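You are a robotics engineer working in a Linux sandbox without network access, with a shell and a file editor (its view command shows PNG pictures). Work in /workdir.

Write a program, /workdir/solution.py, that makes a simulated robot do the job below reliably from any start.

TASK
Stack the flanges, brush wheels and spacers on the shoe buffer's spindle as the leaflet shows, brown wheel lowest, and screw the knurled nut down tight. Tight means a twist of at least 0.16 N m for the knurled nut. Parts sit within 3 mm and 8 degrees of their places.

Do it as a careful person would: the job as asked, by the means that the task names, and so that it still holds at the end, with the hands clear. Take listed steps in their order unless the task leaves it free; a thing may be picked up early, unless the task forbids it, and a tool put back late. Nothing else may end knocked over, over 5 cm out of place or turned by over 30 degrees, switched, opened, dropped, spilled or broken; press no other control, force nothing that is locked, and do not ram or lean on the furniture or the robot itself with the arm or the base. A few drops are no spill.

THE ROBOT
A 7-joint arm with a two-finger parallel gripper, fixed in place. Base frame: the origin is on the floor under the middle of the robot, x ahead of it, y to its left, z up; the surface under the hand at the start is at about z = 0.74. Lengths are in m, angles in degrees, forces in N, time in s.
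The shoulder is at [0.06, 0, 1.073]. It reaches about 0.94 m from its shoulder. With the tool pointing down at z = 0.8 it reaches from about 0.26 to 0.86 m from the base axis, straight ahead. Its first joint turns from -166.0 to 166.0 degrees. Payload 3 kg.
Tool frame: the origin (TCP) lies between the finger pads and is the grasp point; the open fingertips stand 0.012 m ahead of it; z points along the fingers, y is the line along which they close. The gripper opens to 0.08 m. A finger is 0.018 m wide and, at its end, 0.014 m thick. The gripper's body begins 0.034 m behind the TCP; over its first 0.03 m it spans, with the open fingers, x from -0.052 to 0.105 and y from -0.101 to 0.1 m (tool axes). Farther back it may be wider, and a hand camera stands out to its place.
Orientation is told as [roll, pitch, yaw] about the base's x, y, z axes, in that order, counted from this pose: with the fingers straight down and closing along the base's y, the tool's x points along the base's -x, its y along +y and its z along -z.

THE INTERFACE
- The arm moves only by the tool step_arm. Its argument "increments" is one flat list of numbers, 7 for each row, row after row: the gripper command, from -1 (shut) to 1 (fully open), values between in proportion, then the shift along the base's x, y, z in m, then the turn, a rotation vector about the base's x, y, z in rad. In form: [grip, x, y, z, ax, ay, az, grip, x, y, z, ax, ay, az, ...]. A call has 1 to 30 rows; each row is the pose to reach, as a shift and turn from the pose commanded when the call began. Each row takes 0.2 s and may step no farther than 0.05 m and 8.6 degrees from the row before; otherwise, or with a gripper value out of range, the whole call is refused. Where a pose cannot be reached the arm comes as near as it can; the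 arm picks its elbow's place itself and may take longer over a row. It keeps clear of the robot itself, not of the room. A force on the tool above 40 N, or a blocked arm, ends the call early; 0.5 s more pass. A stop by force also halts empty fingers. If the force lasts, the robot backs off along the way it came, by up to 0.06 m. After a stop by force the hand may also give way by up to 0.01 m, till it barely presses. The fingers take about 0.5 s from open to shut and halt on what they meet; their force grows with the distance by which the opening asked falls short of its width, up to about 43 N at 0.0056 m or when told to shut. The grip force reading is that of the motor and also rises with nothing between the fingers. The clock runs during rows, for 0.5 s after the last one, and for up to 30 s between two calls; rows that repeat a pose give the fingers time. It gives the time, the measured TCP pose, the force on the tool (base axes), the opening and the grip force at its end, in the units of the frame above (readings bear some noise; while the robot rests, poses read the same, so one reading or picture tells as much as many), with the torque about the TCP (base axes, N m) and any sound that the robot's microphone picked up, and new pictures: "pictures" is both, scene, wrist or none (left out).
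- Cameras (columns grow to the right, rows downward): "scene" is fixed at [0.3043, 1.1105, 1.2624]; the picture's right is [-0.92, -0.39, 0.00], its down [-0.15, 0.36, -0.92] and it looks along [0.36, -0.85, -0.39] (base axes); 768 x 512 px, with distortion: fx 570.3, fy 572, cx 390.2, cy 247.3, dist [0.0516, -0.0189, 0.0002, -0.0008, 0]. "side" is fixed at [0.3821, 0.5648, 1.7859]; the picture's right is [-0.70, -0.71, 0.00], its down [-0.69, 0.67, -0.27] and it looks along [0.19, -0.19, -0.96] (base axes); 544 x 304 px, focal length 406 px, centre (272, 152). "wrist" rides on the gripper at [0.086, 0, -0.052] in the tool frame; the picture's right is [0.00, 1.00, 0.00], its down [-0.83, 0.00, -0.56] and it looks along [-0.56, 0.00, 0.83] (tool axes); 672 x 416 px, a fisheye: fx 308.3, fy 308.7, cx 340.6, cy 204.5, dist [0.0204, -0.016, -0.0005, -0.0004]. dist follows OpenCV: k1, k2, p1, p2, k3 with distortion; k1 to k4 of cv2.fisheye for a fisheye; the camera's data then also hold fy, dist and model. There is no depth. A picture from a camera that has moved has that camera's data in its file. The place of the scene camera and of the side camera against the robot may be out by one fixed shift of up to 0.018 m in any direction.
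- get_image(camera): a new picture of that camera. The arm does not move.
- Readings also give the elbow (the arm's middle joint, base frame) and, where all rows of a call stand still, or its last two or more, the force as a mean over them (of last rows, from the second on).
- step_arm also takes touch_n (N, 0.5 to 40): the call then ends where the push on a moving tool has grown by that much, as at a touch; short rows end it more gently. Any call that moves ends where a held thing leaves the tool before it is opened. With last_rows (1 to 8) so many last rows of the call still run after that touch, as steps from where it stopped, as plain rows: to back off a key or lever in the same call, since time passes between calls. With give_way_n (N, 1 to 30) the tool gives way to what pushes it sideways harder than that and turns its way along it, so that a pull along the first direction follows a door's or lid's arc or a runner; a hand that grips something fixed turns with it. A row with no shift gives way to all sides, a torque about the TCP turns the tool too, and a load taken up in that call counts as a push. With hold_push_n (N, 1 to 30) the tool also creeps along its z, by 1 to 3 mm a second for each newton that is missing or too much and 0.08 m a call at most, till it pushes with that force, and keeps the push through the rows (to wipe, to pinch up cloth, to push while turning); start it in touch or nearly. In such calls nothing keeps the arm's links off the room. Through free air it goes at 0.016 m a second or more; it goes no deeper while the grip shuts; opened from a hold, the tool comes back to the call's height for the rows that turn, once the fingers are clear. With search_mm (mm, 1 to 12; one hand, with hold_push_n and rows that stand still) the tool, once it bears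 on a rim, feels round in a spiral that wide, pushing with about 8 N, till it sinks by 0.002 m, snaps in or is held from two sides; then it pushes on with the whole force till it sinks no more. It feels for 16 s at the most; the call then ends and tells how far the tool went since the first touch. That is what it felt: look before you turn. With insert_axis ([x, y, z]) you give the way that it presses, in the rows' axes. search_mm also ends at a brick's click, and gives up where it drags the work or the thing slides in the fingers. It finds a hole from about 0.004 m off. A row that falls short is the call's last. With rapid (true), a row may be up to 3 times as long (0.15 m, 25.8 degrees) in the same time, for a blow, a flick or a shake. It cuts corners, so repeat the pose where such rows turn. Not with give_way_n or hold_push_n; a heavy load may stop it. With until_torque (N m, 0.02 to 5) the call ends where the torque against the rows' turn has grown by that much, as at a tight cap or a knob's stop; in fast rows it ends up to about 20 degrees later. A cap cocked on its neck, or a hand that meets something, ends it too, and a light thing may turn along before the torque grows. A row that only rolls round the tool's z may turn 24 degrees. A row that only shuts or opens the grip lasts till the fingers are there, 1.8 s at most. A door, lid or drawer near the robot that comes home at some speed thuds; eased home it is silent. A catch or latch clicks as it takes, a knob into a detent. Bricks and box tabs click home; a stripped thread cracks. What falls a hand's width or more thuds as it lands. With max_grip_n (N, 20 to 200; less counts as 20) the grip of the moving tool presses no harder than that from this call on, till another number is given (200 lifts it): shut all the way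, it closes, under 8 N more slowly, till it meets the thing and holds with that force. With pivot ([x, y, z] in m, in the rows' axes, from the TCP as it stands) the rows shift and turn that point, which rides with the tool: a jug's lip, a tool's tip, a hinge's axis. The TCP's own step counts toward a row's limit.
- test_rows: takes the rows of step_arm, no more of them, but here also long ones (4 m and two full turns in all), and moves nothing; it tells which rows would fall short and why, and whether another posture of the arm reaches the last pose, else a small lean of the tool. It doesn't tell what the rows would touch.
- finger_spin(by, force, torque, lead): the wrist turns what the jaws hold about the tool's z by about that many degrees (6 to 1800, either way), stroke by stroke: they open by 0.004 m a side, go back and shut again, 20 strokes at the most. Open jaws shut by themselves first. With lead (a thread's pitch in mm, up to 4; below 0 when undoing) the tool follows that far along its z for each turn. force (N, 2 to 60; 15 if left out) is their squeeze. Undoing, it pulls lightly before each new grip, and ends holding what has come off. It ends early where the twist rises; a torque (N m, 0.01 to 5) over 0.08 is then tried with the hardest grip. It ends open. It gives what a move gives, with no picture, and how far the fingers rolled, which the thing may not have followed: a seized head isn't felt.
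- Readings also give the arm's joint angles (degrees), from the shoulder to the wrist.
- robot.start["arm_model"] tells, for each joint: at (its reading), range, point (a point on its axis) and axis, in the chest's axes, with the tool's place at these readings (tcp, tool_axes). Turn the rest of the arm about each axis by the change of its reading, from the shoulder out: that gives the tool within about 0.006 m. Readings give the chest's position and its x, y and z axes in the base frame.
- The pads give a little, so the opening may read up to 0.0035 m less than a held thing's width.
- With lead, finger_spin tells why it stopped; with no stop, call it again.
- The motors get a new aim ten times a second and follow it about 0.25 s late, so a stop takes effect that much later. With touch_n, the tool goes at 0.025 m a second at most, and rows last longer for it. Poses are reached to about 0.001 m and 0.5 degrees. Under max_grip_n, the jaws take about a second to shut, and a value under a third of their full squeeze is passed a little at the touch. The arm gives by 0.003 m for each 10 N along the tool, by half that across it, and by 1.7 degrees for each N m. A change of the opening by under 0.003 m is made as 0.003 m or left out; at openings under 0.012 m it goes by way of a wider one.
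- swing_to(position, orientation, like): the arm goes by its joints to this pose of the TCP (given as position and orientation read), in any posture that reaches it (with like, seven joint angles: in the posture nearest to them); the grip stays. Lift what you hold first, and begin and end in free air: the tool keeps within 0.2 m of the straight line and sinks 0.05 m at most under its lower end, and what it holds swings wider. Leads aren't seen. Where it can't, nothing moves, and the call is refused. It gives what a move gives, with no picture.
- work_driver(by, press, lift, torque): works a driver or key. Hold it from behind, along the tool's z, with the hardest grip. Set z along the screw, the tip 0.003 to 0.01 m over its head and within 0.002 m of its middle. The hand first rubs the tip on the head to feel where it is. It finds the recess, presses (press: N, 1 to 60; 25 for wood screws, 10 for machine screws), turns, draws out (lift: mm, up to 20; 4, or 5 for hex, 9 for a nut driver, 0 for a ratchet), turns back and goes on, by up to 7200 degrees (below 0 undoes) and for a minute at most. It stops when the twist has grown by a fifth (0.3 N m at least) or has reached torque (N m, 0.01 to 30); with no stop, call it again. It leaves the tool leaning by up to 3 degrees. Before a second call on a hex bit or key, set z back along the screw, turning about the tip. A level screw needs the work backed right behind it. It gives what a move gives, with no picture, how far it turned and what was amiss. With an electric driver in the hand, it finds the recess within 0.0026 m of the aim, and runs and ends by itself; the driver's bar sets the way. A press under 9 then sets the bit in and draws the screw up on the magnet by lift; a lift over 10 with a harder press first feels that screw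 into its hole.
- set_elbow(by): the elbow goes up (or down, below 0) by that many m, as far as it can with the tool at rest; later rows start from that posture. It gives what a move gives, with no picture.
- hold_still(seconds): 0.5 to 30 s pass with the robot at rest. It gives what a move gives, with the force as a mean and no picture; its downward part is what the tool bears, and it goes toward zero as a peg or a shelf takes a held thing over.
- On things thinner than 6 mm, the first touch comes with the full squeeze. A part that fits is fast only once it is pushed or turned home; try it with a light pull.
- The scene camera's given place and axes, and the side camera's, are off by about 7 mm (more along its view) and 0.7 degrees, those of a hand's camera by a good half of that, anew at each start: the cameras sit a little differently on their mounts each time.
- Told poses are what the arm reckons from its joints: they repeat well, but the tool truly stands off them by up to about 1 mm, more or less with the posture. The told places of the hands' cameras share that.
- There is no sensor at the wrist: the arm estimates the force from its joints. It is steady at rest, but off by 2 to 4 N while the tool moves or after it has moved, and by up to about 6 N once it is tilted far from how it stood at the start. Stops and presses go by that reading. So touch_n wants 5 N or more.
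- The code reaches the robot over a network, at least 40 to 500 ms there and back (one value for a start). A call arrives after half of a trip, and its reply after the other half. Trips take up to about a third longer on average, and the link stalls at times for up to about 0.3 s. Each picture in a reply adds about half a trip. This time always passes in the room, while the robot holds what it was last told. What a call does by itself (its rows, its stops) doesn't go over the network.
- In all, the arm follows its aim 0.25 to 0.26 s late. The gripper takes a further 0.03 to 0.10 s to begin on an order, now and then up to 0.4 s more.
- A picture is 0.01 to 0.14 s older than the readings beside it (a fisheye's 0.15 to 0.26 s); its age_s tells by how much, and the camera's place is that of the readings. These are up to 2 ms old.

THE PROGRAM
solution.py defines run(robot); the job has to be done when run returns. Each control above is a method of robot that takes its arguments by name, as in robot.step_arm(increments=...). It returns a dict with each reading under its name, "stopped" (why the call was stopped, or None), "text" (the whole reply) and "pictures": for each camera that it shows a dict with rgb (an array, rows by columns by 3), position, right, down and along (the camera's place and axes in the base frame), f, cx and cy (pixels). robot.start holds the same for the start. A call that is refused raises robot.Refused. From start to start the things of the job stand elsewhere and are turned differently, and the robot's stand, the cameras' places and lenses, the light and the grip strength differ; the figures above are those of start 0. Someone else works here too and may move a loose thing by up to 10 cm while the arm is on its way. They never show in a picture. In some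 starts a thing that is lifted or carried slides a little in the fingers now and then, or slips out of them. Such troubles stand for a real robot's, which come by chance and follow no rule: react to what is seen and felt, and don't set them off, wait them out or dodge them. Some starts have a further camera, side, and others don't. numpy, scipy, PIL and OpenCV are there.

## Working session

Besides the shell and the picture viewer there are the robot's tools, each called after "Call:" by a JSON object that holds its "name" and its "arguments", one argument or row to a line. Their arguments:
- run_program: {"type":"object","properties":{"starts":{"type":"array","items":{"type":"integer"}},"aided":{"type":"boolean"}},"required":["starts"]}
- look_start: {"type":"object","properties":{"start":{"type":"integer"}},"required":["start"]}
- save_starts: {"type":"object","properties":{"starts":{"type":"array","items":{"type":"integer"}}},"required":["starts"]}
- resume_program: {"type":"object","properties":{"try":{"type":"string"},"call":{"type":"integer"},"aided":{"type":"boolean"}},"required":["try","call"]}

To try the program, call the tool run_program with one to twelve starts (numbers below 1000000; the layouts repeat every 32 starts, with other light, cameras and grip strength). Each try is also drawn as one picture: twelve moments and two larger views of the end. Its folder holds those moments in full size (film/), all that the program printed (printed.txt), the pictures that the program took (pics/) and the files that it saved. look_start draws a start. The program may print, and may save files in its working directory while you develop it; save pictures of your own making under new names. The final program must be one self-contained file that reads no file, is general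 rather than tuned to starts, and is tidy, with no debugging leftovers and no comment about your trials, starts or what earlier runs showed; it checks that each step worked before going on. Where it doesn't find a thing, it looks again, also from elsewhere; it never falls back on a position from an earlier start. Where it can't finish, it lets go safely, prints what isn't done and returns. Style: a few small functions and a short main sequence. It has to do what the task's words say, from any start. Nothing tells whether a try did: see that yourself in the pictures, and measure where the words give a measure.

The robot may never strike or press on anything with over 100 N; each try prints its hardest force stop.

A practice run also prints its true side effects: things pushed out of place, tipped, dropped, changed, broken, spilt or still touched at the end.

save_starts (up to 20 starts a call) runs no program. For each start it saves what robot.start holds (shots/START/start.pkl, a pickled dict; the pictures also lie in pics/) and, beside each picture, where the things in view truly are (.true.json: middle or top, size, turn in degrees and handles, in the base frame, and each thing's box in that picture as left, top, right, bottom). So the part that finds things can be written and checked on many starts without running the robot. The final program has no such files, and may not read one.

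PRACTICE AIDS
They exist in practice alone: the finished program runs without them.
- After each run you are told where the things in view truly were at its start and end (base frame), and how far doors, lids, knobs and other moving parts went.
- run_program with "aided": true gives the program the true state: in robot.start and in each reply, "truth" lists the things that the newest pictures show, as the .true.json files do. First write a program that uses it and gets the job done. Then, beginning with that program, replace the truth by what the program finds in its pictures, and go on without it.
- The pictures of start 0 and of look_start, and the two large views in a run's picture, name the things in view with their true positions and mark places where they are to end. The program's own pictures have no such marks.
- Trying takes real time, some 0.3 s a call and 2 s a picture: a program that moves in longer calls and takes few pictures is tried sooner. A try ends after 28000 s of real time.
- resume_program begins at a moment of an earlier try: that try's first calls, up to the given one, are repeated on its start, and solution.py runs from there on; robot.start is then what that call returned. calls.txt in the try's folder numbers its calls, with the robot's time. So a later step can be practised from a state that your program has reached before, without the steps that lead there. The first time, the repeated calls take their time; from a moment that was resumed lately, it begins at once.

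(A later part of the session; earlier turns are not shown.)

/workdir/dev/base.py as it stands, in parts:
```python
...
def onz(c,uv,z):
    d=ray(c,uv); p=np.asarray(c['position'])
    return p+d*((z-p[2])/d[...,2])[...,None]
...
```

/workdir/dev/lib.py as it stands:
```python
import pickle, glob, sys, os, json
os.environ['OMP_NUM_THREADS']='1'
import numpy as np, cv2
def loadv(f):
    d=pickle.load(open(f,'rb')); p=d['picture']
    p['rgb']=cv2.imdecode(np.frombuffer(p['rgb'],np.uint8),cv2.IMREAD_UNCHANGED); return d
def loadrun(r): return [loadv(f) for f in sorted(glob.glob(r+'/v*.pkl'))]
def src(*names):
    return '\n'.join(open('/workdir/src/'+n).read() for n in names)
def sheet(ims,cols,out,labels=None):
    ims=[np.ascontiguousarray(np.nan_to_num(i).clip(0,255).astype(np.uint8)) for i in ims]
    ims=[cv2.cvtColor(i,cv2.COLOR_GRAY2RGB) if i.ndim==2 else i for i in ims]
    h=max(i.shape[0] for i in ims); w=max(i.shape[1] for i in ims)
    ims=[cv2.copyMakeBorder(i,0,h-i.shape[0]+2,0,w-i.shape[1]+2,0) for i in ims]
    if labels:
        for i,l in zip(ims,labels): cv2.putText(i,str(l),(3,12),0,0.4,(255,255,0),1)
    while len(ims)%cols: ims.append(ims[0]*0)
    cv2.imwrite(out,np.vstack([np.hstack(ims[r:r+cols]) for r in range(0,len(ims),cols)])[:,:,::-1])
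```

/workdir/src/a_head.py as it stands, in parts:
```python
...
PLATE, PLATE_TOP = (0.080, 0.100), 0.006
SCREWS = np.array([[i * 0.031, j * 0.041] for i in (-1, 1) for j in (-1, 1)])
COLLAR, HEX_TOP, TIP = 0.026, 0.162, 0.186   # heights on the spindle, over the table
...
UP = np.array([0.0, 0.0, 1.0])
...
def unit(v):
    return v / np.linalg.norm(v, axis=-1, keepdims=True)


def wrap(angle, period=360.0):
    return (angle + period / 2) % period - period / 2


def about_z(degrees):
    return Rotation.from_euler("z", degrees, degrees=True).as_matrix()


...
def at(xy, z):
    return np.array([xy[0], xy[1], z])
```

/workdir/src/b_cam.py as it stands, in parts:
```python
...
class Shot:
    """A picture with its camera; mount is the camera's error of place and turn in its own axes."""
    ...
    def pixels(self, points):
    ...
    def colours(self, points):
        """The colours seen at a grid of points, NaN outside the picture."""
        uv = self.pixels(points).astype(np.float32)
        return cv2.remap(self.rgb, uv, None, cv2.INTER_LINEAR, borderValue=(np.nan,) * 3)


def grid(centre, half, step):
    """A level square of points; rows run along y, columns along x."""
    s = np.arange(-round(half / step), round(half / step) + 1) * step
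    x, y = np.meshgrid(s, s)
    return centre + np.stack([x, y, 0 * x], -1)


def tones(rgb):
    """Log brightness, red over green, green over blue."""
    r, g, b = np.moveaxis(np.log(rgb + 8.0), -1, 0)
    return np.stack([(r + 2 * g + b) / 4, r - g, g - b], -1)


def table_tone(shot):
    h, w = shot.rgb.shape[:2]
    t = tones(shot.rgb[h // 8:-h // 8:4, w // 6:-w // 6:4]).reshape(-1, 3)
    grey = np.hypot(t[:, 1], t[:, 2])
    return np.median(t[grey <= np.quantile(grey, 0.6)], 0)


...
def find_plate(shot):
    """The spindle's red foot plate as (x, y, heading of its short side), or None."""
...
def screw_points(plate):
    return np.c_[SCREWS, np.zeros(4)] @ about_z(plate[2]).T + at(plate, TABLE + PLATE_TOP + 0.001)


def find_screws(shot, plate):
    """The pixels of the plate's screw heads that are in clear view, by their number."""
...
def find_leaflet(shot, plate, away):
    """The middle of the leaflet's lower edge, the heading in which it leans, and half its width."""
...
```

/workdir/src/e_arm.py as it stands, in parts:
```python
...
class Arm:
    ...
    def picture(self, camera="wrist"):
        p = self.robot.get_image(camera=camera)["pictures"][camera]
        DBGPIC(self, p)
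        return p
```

View /workdir/dev/a.png

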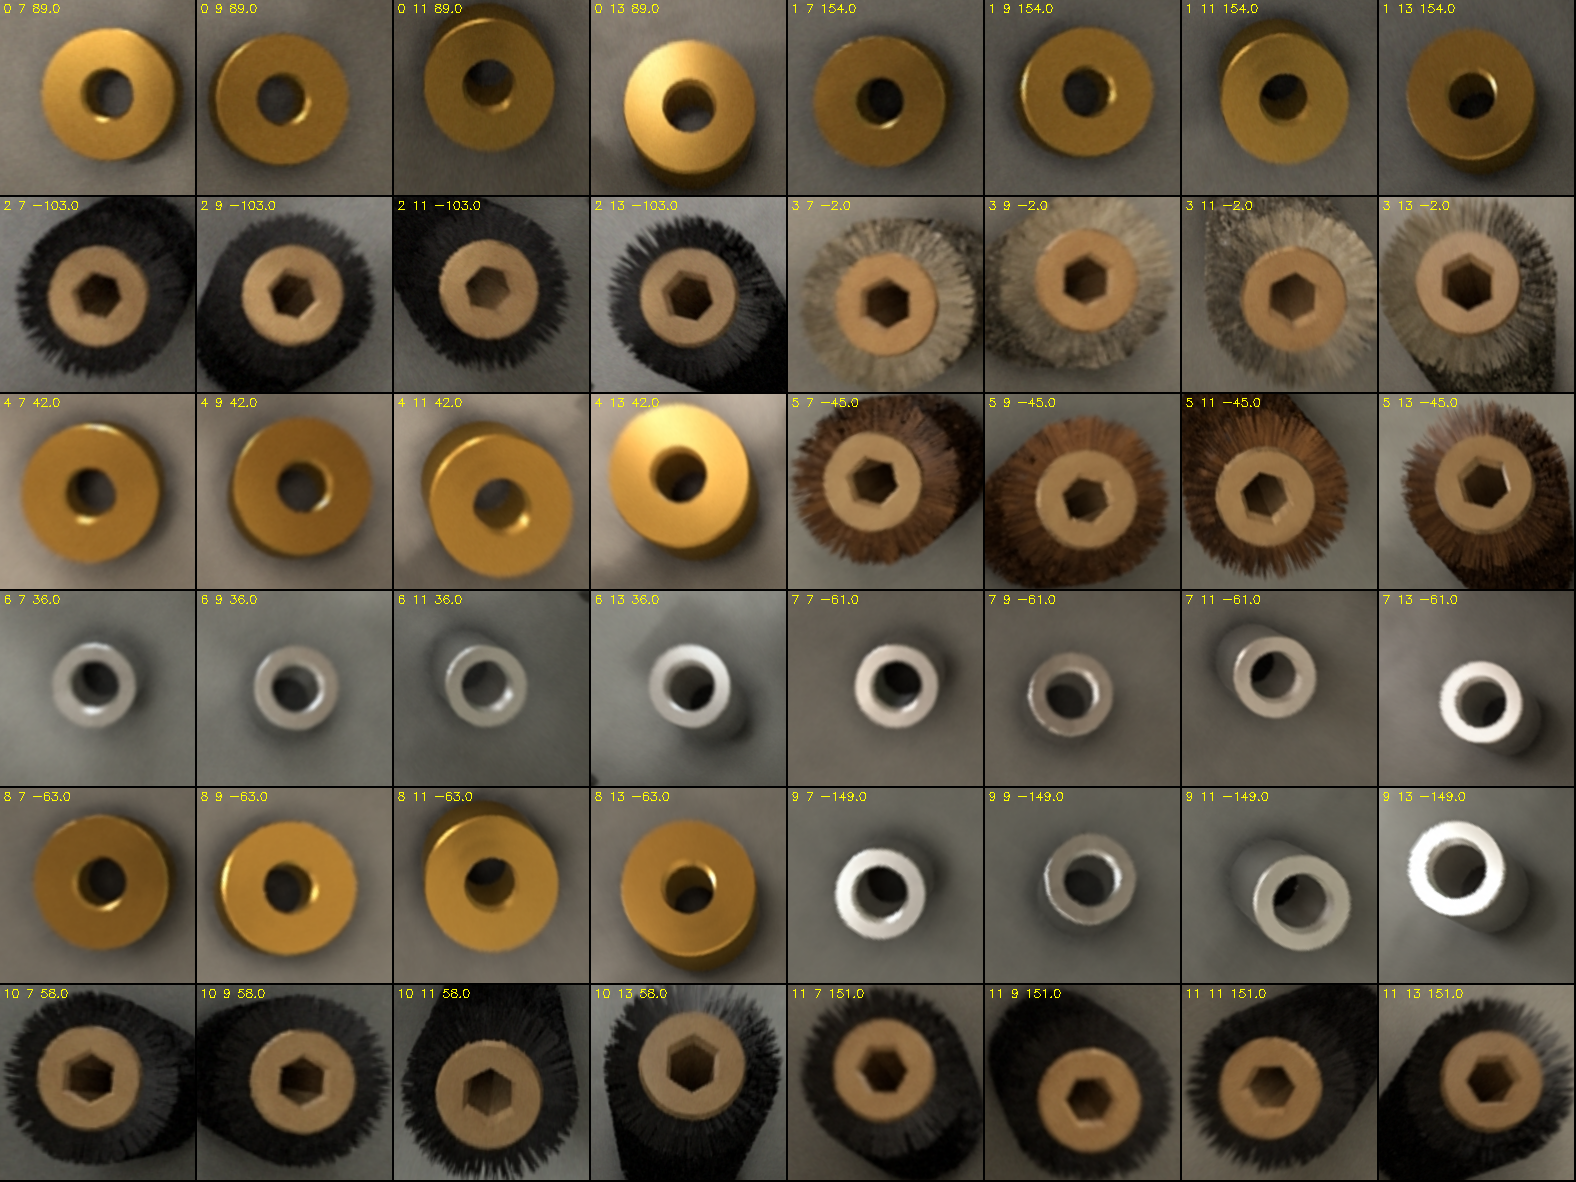

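```bash
cd /workdir && cat > dev/t4.py <<'EOF'
from lib import *
exec(src('a_head.py','b_cam.py'))
from scipy.optimize import minimize
def circ(r,z,n=72):
    a=np.linspace(0,2*np.pi,n,endpoint=False); nn=np.c_[np.cos(a),np.sin(a),0*a]; return nn*r+[0,0,z],nn
def strength(shot,P,N):
    reach=np.linalg.norm(P-shot.place,axis=-1,keepdims=True)/300
    a=shot.colours((P+reach*N).reshape(-1,P.shape[-2],3)); b=shot.colours((P-reach*N).reshape(-1,P.shape[-2],3))
    d=a-b; 
    g=np.sqrt(d.mean(-1)**2+4*d.var(-1)*3)
    return np.nan_to_num(np.sqrt(g))
out={}
ims=[]
for s in range(12):
    V=loadrun(f'/workdir/runs/006_start{s}')
    plate=find_plate(Shot(V[1]['picture']))
    scr=[];cir=[]
    for i,v in enumerate(V):
        shot=Shot(v['picture'])
        if i<7:
            here=find_plate(shot)
            if here is None: continue
            here[2]=plate[2]+wrap(here[2]-plate[2],180)
            f=find_screws(shot,here)
            scr.append((i,f))
        else:
            t=v['tag'][1]; R={'s':0.0135}.get(t['name'][0],0.021 if 'flange' in t['name'] else 0.0168)
            c=at(t['centre'],t['foot_top_z'][1])
            best=None
            G=grid(c,0.007,0.0005).reshape(-1,3)
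            for k in np.arange(0.92,1.13,0.02):
                P,N=circ(R*k,0)
                sc=strength(shot,G[:,None]+P,N).mean(-1)
                if best is None or sc.max()>best[0]: best=(sc.max(),G[sc.argmax()],k)
            def cost(x):
                P,N=circ(R*x[2],0,180); return -strength(shot,(at(x[:2]/100,c[2])+P)[None],N).mean()
            x0=np.r_[best[1][:2]*100,best[2]]
            r=minimize(cost,x0,method='Nelder-Mead',options=dict(initial_simplex=np.vstack([x0,x0+np.diag([.03,.03,.015])]),xatol=1e-4,fatol=1e-5))
            P,N=circ(R*r.x[2],0,8)
            cir.append((i,shot.pixels(at(r.x[:2]/100,c[2])+P),c,R))
            im=shot.colours(grid(at(r.x[:2]/100,c[2]),0.024,0.0004)); cv2.circle(im,(60*16,60*16),int(R*r.x[2]/0.0004*16),(0,255,0),1,shift=4); ims.append(im)
    out[s]=dict(plate=plate,scr=scr,cir=cir,pics=[dict(v['picture'],rgb=np.zeros((1,1,3))) for v in V],name=V[7]['tag'][1]['name'])
    print(s,[len(f) for _,f in scr])
pickle.dump(out,open('obs.pkl','wb'))
sheet(ims,12,'a.png')
EOF
cd dev && time python3 t4.py
```

```text
0 [2, 2, 2, 3, 4, 2, 4]
1 [2, 4, 2, 4, 4, 4, 4]
2 [3, 4, 1, 3, 4, 3, 3]
3 [3, 3, 2, 3, 4, 3, 3]
4 [2, 2, 1, 3, 4, 3, 4]
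5 [3, 4, 2, 4, 4, 4, 3]
6 [1, 2, 3, 3, 4, 3, 4]
7 [3, 4, 3, 4, 4, 4, 4]
8 [1, 2, 2, 4, 4, 4, 4]
9 [2, 3, 2, 4, 4, 4, 4]
10 [2, 3, 3, 3, 4, 3, 4]
11 [2, 2, 2, 3, 4, 4, 4]
real	0m19.211s
user	0m18.712s
sys	0m1.066s
```

View /workdir/dev/a.png

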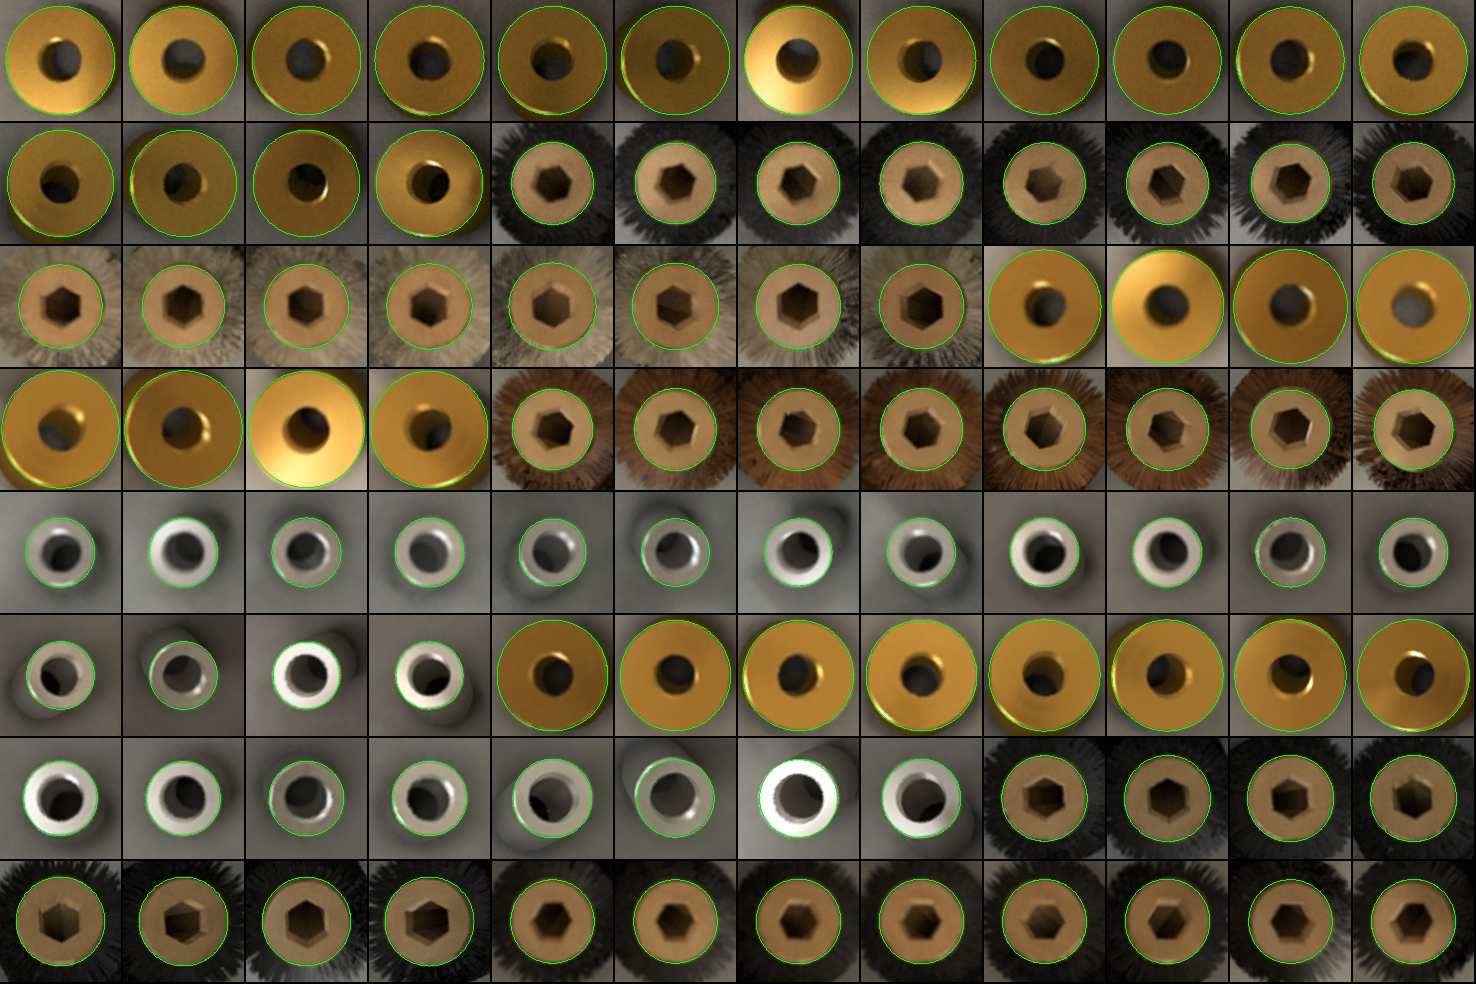

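```bash
cd /workdir && cat > dev/t5.py <<'EOF'
from lib import *
exec(src('a_head.py','b_cam.py'))
import base
np.set_printoptions(precision=2,suppress=True,linewidth=180)
O=pickle.load(open('obs.pkl','rb'))
def cam(p,m):
    s=Shot(p,m); return dict(p,position=s.place,right=s.axes[:,0],down=s.axes[:,1],along=s.axes[:,2])
def scr_pts(pl,g): return np.c_[np.sign(SCREWS)*g[:2],np.zeros(4)]@about_z(pl[2]).T+at(pl,g[2])
def res_s(o,m,pl,g):
    P=scr_pts(pl,g)
    return np.concatenate([(Shot(o['pics'][i],m).pixels(P[list(f)])-np.array(list(f.values()))).ravel() for i,f in o['scr'] if len(f)])
def res_c(o,m,c,R):
    out=[]
    for i,uv,c0,R0 in o['cir']:
        P=base.onz(cam(o['pics'][i],m),uv,c0[2]); out.append((np.linalg.norm(P[:,:2]-c,axis=1)-R)/0.0003*0.25)
    return np.concatenate(out)
G=[]
for s,o in O.items():
    c0,R0=o['cir'][0][2:]
    f=lambda x: np.r_[res_s(o,x[:6],x[6:9],x[9:12]),res_c(o,x[:6],x[12:14],x[14]),x[:3]/0.03,x[3:6]/0.05]
    r=least_squares(f,np.r_[np.zeros(6),o['plate'],0.031,0.041,0.747,c0[:2],R0],loss='soft_l1',f_scale=0.4,x_scale='jac')
    x=r.x; o['full']=x
    print(s,o['name'][:6],'mount',x[:3]*1000,np.degrees(x[3:6]),'plate',x[6:8]*1000,round(x[8],2),'screw',x[9:12]*1000,'c',(x[12:14]-c0[:2])*1000,'R %.2f'%(x[14]*1000),'rms %.2f %.2f'%(np.std(res_s(o,x[:6],x[6:9],x[9:12])),np.std(res_c(o,x[:6],x[12:14],x[14]))*1.2))
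    G.append(x[9:12])
g=np.mean(G,0); print(g*1000)
for s,o in O.items():
    f=lambda x: np.r_[res_s(o,x[:6],x[6:9],g),x[:3]/0.015,x[3:6]/0.025]
    r=least_squares(f,np.r_[np.zeros(6),o['plate']],loss='soft_l1',f_scale=0.4,x_scale='jac')
    x=r.x; X=o['full']; e=[]
    for i in (7,11):
        c=at(X[12:14],o['cir'][0][2][2]); uv=Shot(o['pics'][i],X[:6]).pixels(c)
        P=base.onz(cam(o['pics'][i],x[:6]),uv,c[2]); a=Shot(o['pics'][i]).axes[:,0]
        e.append(np.array([(P-c)@np.cross(a,UP),(P-c)@a])*1000)
    print(s,(x[:3]-X[:3])*1000,np.degrees(x[3:6]-X[3:6]),(x[6:8]-X[6:8])*1000,e)
pickle.dump(O,open('obs2.pkl','wb'))
EOF
cd dev && time python3 t5.py
```

```text
0 brass  mount [0.49 2.77 1.79] [-0.11 -0.07  0.24] plate [589.3  370.73] 179.88 screw [ 30.04  40.02 748.6 ] c [-0.25  0.39] R 21.80 rms 0.16 0.21
1 brass  mount [-2.38 -2.15 -4.61] [-0.04  0.54  0.06] plate [473.64 502.02] 44.89 screw [ 30.01  40.09 749.62] c [-0.07  0.3 ] R 22.04 rms 0.17 0.21
2 black  mount [-0.88 -0.44 -3.29] [-0.15  0.19  0.38] plate [589.8  270.22] -0.06 screw [ 29.92  39.94 749.76] c [-0.34  0.11] R 16.83 rms 0.17 0.39
3 cream  mount [-2.32 -2.2   1.93] [-0.22 -0.42 -0.28] plate [590.04 370.61] 180.07 screw [ 30.06  40.07 749.18] c [0.73 0.98] R 16.54 rms 0.14 0.36
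4 brass  mount [ 0.65 -2.2   3.74] [ 0.1  -0.04  0.12] plate [590.35 270.71] 179.95 screw [ 29.85  39.89 750.42] c [-0.02  0.51] R 21.91 rms 0.20 0.19
5 brown  mount [ 4.68 -2.58 -3.25] [-0.6  -0.23  0.24] plate [543.44 501.66] 44.89 screw [ 30.01  40.03 749.81] c [-1.53  0.47] R 16.71 rms 0.29 0.41
6 spacer mount [ 0.2  -0.87 -3.84] [-0.21  0.31  0.47] plate [589.27 271.21] 180.13 screw [ 30.08  40.24 748.53] c [-0.6   0.87] R 14.10 rms 0.22 0.24
7 spacer mount [-2.66  1.11 -1.44] [-0.58  0.14  0.36] plate [579.48 466.72] 44.99 screw [ 29.97  39.92 750.1 ] c [-0.11 -0.46] R 14.06 rms 0.19 0.18
8 brass  mount [-0.65  0.6   1.75] [-0.29  0.28 -0.06] plate [508.43 465.92] 44.9 screw [ 29.93  39.92 750.53] c [-0.22  0.  ] R 22.10 rms 0.19 0.19
9 spacer mount [ 1.14 -4.22  8.1 ] [-0.59 -0.34  0.14] plate [509.21 396.23] 45.06 screw [ 29.88  39.87 750.58] c [ 0.41 -0.2 ] R 13.98 rms 0.18 0.23
10 black  mount [-0.06 -2.71  2.14] [-0.13  0.08 -0.65] plate [ 589.97 -229.32] 180.01 screw [ 30.08  39.96 749.45] c [0.14 0.89] R 16.94 rms 0.19 0.23
11 black  mount [ 1.24 -3.09 -3.85] [0.26 0.28 0.16] plate [ 396.66 -580.69] 134.94 screw [ 30.13  40.11 748.57] c [ 0.91 -0.96] R 16.98 rms 0.27 0.24
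[ 30.   40.  749.6]
0 [ 0.17 -0.05 -0.83] [-0.11 -0.02 -0.03] [0.02 0.  ] [array([0.27, 0.1 ]), array([0.56, 0.14])]
1 [ 0.16 -0.74 -0.02] [-0.12 -0.02 -0.02] [0.03 0.02] [array([-0.47,  0.08]), array([-0.72,  0.12])]
2 [ 0.04 -0.13 -0.27] [-0.02 -0.01 -0.01] [0.01 0.01] [array([-0.11,  0.02]), array([-0.03,  0.04])]
3 [ 0.25 -0.43 -0.29] [-0.11 -0.03 -0.04] [0.03 0.  ] [array([-0.16,  0.17]), array([-0.18,  0.23])]
4 [ 0.29 -0.32 -0.41] [-0.01 -0.04 -0.05] [ 0.01 -0.01] [array([-0.32,  0.17]), array([-0.24,  0.23])]
5 [-1.16 -0.81  0.03] [-0.13  0.16  0.2 ] [-0.01  0.03] [array([-0.57, -0.71]), array([-0.88, -0.94])]
6 [-0.92 -0.5  -0.25] [-0.15  0.15  0.09] [0.02 0.03] [array([-0.1 , -0.49]), array([-0.18, -0.69])]
7 [ 0.43 -0.33 -0.05] [-0.02 -0.06 -0.06] [ 0.04 -0.  ] [array([-0.31,  0.24]), array([-0.42,  0.34])]
8 [ 0.68 -0.69  0.24] [-0.06 -0.1  -0.11] [0.02 0.01] [array([-0.64,  0.4 ]), array([-0.96,  0.55])]
9 [-0.04 -0.36 -0.06] [ 0.01  0.01 -0.  ] [0.01 0.02] [array([-0.47, -0.02]), array([-0.56, -0.02])]
10 [-0.42 -0.5  -0.22] [-0.1   0.06  0.05] [0.03 0.02] [array([-0.29, -0.27]), array([-0.35, -0.33])]
11 [ 0.14 -0.22 -0.38] [-0.12 -0.02 -0.03] [ 0.02 -0.02] [array([0.14, 0.08]), array([0.22, 0.12])]
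real	0m2.299s
user	0m2.264s
sys	0m0.028s
```

```bash
cd /workdir && cat > dev/t6.py <<'EOF'
from lib import *
exec(src('a_head.py','b_cam.py'))
O=pickle.load(open('obs2.pkl','rb'))
ims=[];L=[]
for s,o in O.items():
    V=loadrun(f'/workdir/runs/006_start{s}'); X=o['full']
    for i in (3,4,5,6):
        G=grid(np.zeros(3),0.016,0.00017)@about_z(X[8]).T+at(X[6:8],0.902)
        im=np.ascontiguousarray(np.nan_to_num(Shot(V[i]['picture'],X[:6]).colours(G))[::-1])*1.4
        c=94
        for k in range(6):
            a=np.radians(60*k); cv2.circle(im,(int(c+np.cos(a)*0.008/0.00017),int(c+np.sin(a)*0.008/0.00017)),1,(255,0,0),-1)
        ims.append(im); L.append(f'{s} {i}')
sheet(ims,8,'a.png',L)
ims=[];L=[]
for s in range(32):
    st=pickle.load(open(f'/workdir/shots/{s}/start.pkl','rb'))
    tr=[t for t in json.load(open(glob.glob(f'/workdir/shots/{s}/pics/*scene.true.json')[0])) ] if 0 else None
    sh=Shot(st['pictures']['wrist']); pl=find_plate(sh)
    ims.append(st['pictures']['scene']['rgb'])
print(open(glob.glob('/workdir/shots/3/pics/*scene.true.json')[0]).read()[-700:])
EOF
cd dev && time python3 t6.py
```

```text
 325, 470, 361]}, {"name": "spacer", "centre": [0.54, 0.585, 0.745], "size": [0.027, 0.027, 0.01], "yaw": 68.0, "tilt": 0, "foot_top_z": [0.74, 0.75], "box": [435, 439, 458, 460]}, {"name": "cream wool wheel", "centre": [0.383, 0.127, 0.758], "size": [0.056, 0.057, 0.036], "yaw": -2.0, "tilt": 0, "foot_top_z": [0.74, 0.776], "box": [401, 275, 429, 303]}, {"name": "brass flange", "centre": [0.75, 0.208, 0.744], "size": [0.042, 0.042, 0.008], "yaw": 50.0, "tilt": 0, "foot_top_z": [0.74, 0.748], "box": [218, 335, 246, 351]}, {"name": "knurled nut", "centre": [0.692, 0.322, 0.749], "size": [0.035, 0.035, 0.019], "yaw": 109.0, "tilt": 0, "foot_top_z": [0.74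, 0.759], "box": [267, 355, 292, 375]}]}
real	0m3.218s
user	0m3.027s
sys	0m0.312s
```

View /workdir/dev/a.png

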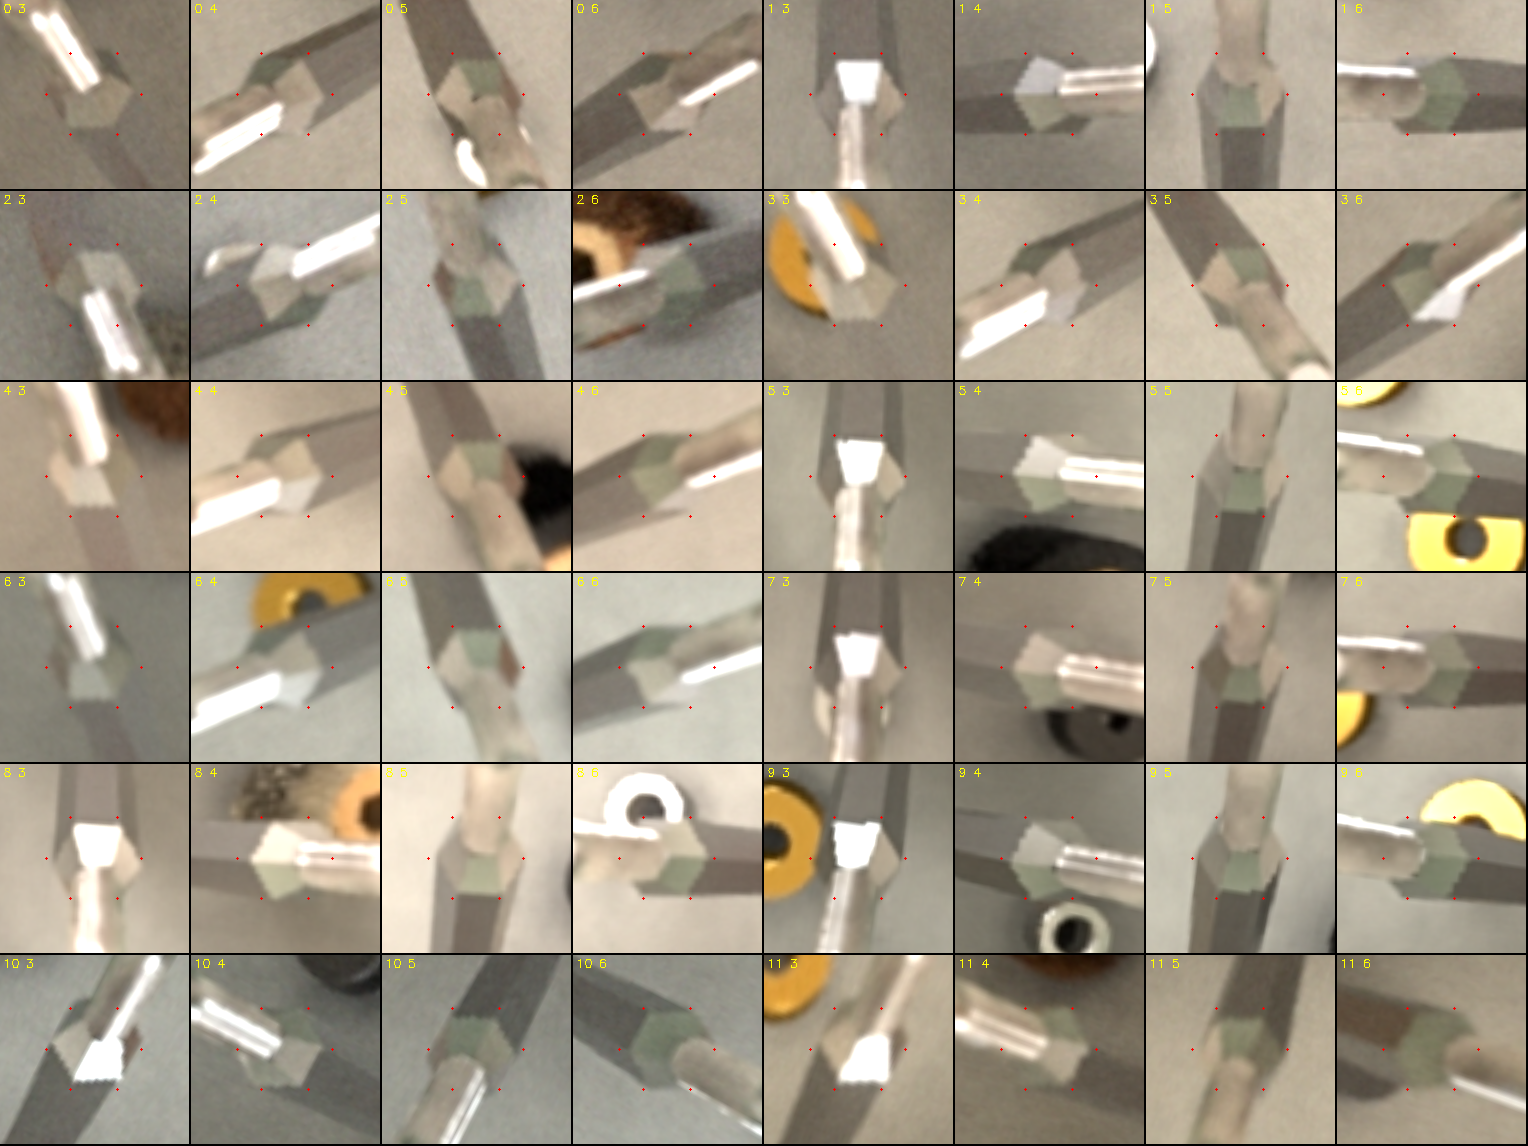

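```bash
cd /workdir && cat > dev/t7.py <<'EOF'
from lib import *
exec(src('a_head.py','b_cam.py'))
ims=[];L=[]
for s in range(32):
    st=pickle.load(open(f'/workdir/shots/{s}/start.pkl','rb'))
    best=None
    for cam,p in st['pictures'].items():
        tr=json.load(open(f'/workdir/shots/{s}/pics/000_{cam}.true.json'))
        tr=tr if isinstance(tr,list) else tr['things']
        for t in tr:
            if t['name']=='leaflet' and cam=='scene':
                b=t['box']; im=p['rgb'][max(0,b[1]):b[3],max(0,b[0]):b[2]]
                k=min(400/im.shape[1],300/im.shape[0]); best=cv2.resize(im,None,fx=k,fy=k,interpolation=cv2.INTER_CUBIC)
    if best is None: best=np.zeros((10,10,3))
    ims.append(best); L.append(s)
sheet(ims[:16],4,'a.png',L[:16]); sheet(ims[16:],4,'b.png',L[16:])
EOF
cd dev && time python3 t7.py
```

```text
real	0m0.379s
user	0m0.325s
sys	0m0.052s
```

View /workdir/dev/a.png

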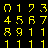

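View /workdir/dev/b.png

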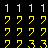

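```bash
cd /workdir && for c in scene wrist side; do grep -l leaflet shots/*/pics/000_$c.true.json | wc -l; done; grep -ho '{"name": "leaflet[^}]*}' shots/*/pics/*.true.json | head -3; grep -h leaflet dev/t1.py dev/t2.py | head
```

```text
0
0
0
    lf=find_leaflet(Shot(s['pictures']['side']),plate,away)
```

```bash
cd /workdir && cat > dev/t7.py <<'EOF'
from lib import *
exec(src('a_head.py','b_cam.py'))
ims=[];L=[]
for s in range(32):
    st=pickle.load(open(f'/workdir/shots/{s}/start.pkl','rb'))
    pl=find_plate(Shot(st['pictures']['wrist'])); b=np.degrees(np.arctan2(pl[1],pl[0]-0.06)); away=b+wrap(pl[2]-b,180)
    lf=None
    for cam in ('side','wrist','scene'):
        if cam in st['pictures']:
            lf=find_leaflet(Shot(st['pictures'][cam]),pl,away)
            if lf: break
    foot,h,hw=lf
    u=np.linspace(0.22,-0.22,400); v=np.linspace(0.29,0.09,190)
    U,Vv=np.meshgrid(u,v)
    P=np.stack([Vv*0.454,U,Vv*0.891],-1)@about_z(h).T+foot
    c=[]
    for cam in ('scene','side','wrist'):
        if cam not in st['pictures']: continue
        sh=Shot(st['pictures'][cam]); uv=sh.pixels(P); im=sh.colours(P)
        ok=np.isfinite(im[...,0]).mean()
        n=np.array([-0.891,0,0.454])@about_z(h).T; d=sh.place-P[95,200]
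        c.append((ok**2*sh.picture['f']**2*max(0,unit(d)@n)/(d@d),cam,im))
    c.sort(key=lambda x:-x[0]); ims.append(c[0][2]); L.append(f'{s} {c[0][1]}')
sheet(ims,4,'a.png',L)
EOF
cd dev && time python3 t7.py
```

```text
real	0m3.175s
user	0m3.000s
sys	0m0.348s
```

View /workdir/dev/a.png

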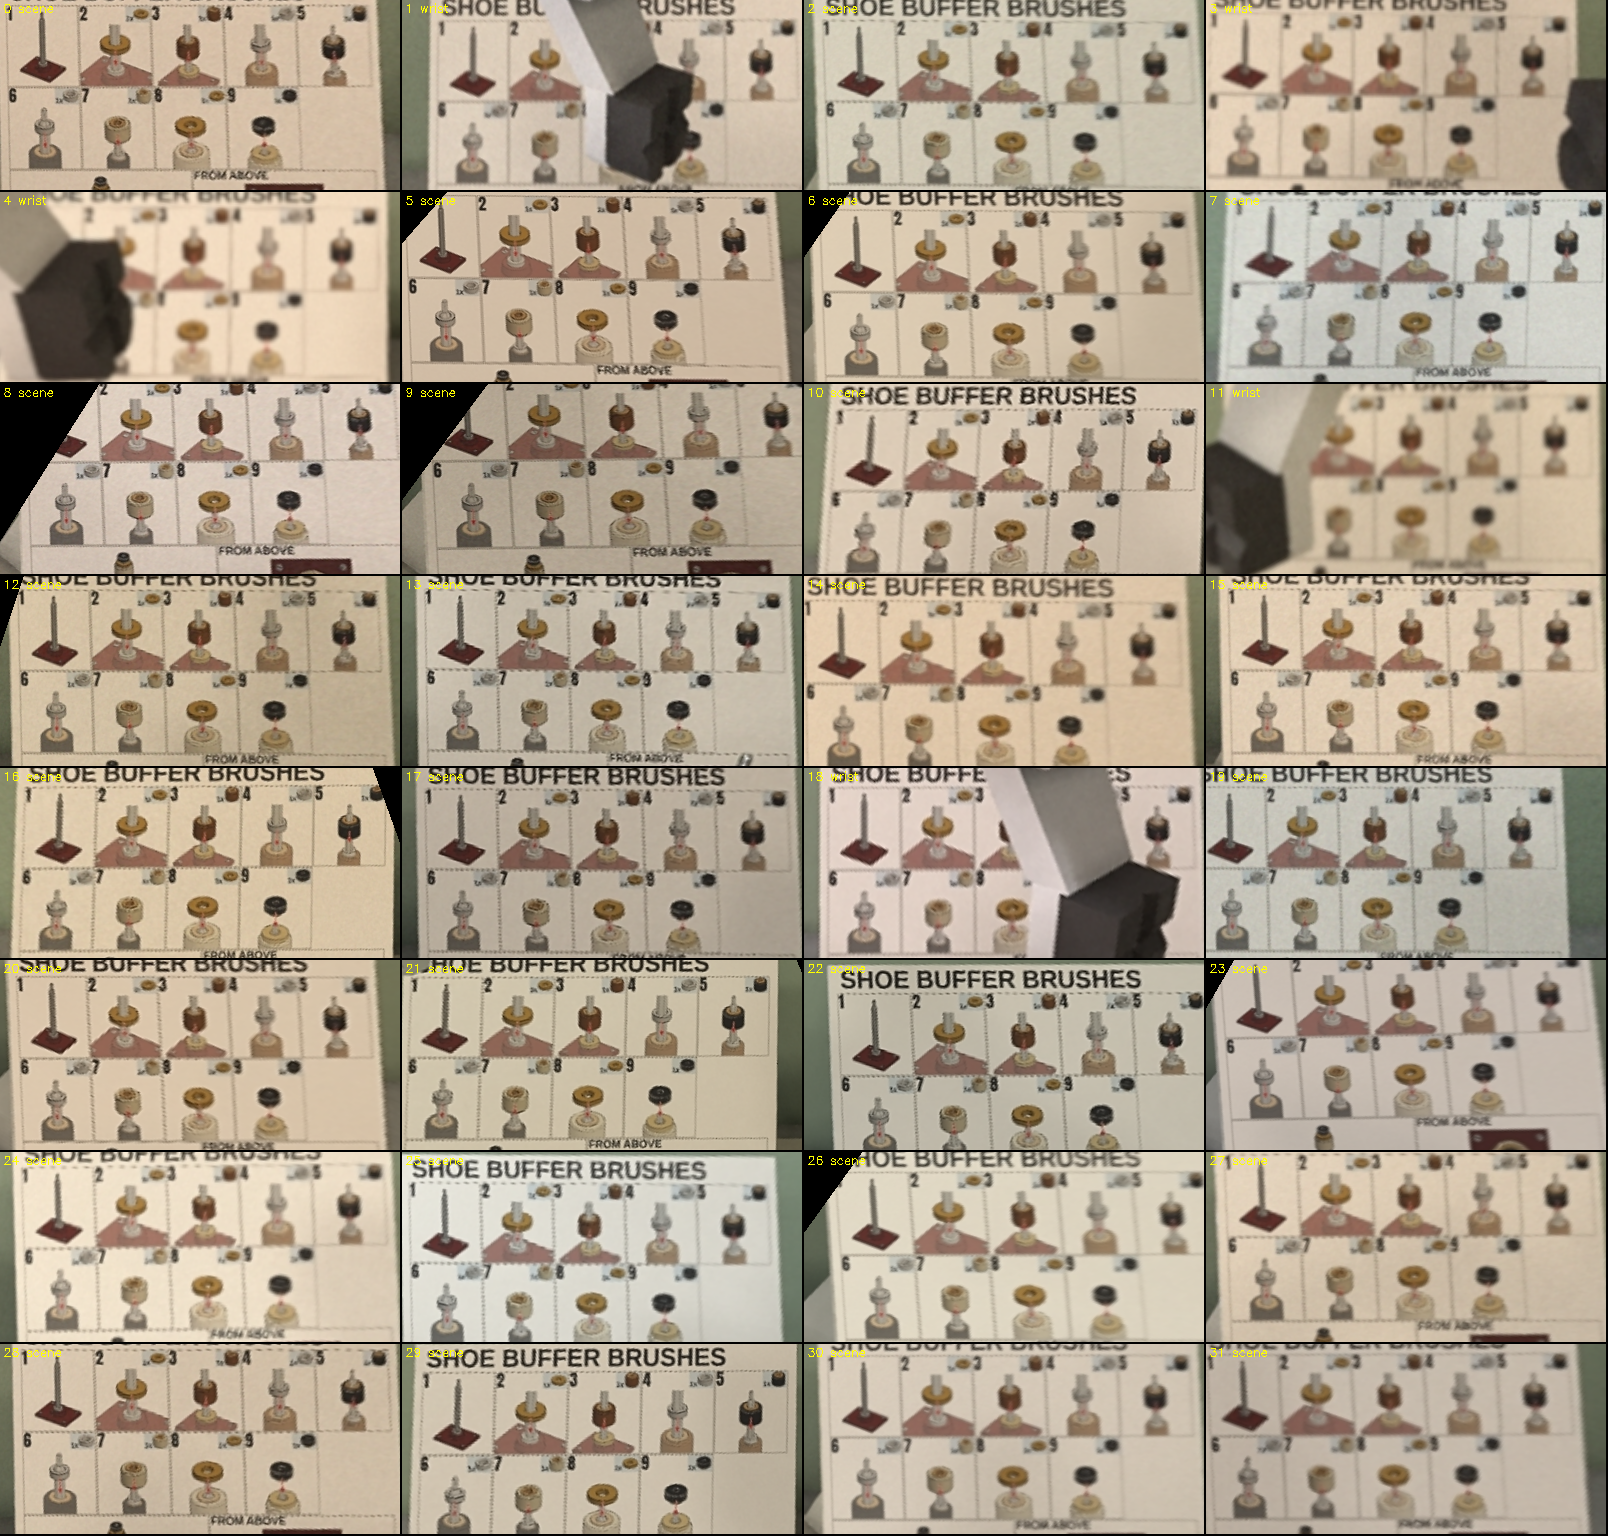

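```bash
cd /workdir && sed -i 's/^PLATE, PLATE_TOP = .*/PLATE, PLATE_TOP = (0.080, 0.100), 0.008/; s/i \* 0.031, j \* 0.041/i * 0.03, j * 0.04/' src/a_head.py && sed -i 's/TABLE + PLATE_TOP + 0.001)/TABLE + PLATE_TOP + 0.0016)/' src/b_cam.py && cat > dev/t8.py <<'EOF'
from lib import *
exec(src('a_head.py','b_cam.py'))
np.set_printoptions(precision=2,suppress=True,linewidth=180)
O=pickle.load(open('obs2.pkl','rb'))
import collections
D=collections.defaultdict(list); ims=[]
def circ(c,r0,r1):
    a=np.linspace(0,2*np.pi,36,endpoint=False); return c+np.linspace(r0,r1,3)[:,None,None]*np.c_[np.cos(a),np.sin(a),0*a]
for s,o in O.items():
    V=loadrun(f'/workdir/runs/006_start{s}'); X=o['full']
    tr=[t for t in json.load(open(f'/workdir/shots/{s}/pics/000_side.true.json'))]
    for v in V[:7]:
        for t in v['reply']['truth']:
            if t['name']!='leaflet' and not any(u['centre']==t['centre'] for u in tr): tr.append(t)
    if len(tr)!=8: print(s,len(tr),[(t['name'],t['centre']) for t in tr])
    for i,v in enumerate(V):
        sh=Shot(v['picture'],X[:6]); tt=table_tone(sh)
        for t in tr:
            c=at(t['centre'],t['foot_top_z'][1]); d=c-sh.place
            if -unit(d)[2]<0.55: continue
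            uv=sh.pixels(c)
            if uv[1]>280 and abs(uv[0]-340)>90: continue
            r={'sp':(.0098,.0125),'kn':(.007,.015)}.get(t['name'][:2],(.011,.019) if 'flange' in t['name'] else (.0105,.015))
            f=tones(sh.colours(circ(c,*r)))-tt
            if np.isnan(f).any(): continue
            D[t['name']].append(np.median(f.reshape(-1,3),0))
            if 'wheel' in t['name']:
                f=tones(sh.colours(circ(c,.0195,.024)))-tt
                if not np.isnan(f).any(): D[t['name']+' rim'].append(np.median(f.reshape(-1,3),0))
            if 'nut' in t['name'] and i in (3,4,5,6) and np.linalg.norm(d)<0.32: ims.append(sh.colours(grid(c,0.026,0.0003))*1.5)
for k in sorted(D):
    a=np.array(D[k]); print('%-22s'%k,len(a),*[np.quantile(a[:,j],[0,.03,.5,.97,1]) for j in range(3)])
sheet(ims[:24],8,'a.png')
EOF
cd dev && time python3 t8.py
```

```text
Traceback (most recent call last):
  File "/workdir/dev/t8.py", line 14, in <module>
    if t['name']!='leaflet' and not any(u['centre']==t['centre'] for u in tr): tr.append(t)
                                    ~~~^^^^^^^^^^^^^^^^^^^^^^^^^^^^^^^^^^^^^^
  File "/workdir/dev/t8.py", line 14, in <genexpr>
    if t['name']!='leaflet' and not any(u['centre']==t['centre'] for u in tr): tr.append(t)
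                                        ~^^^^^^^^^^
TypeError: string indices must be integers, not 'str'

real	0m0.417s
user	0m0.360s
sys	0m0.057s
```

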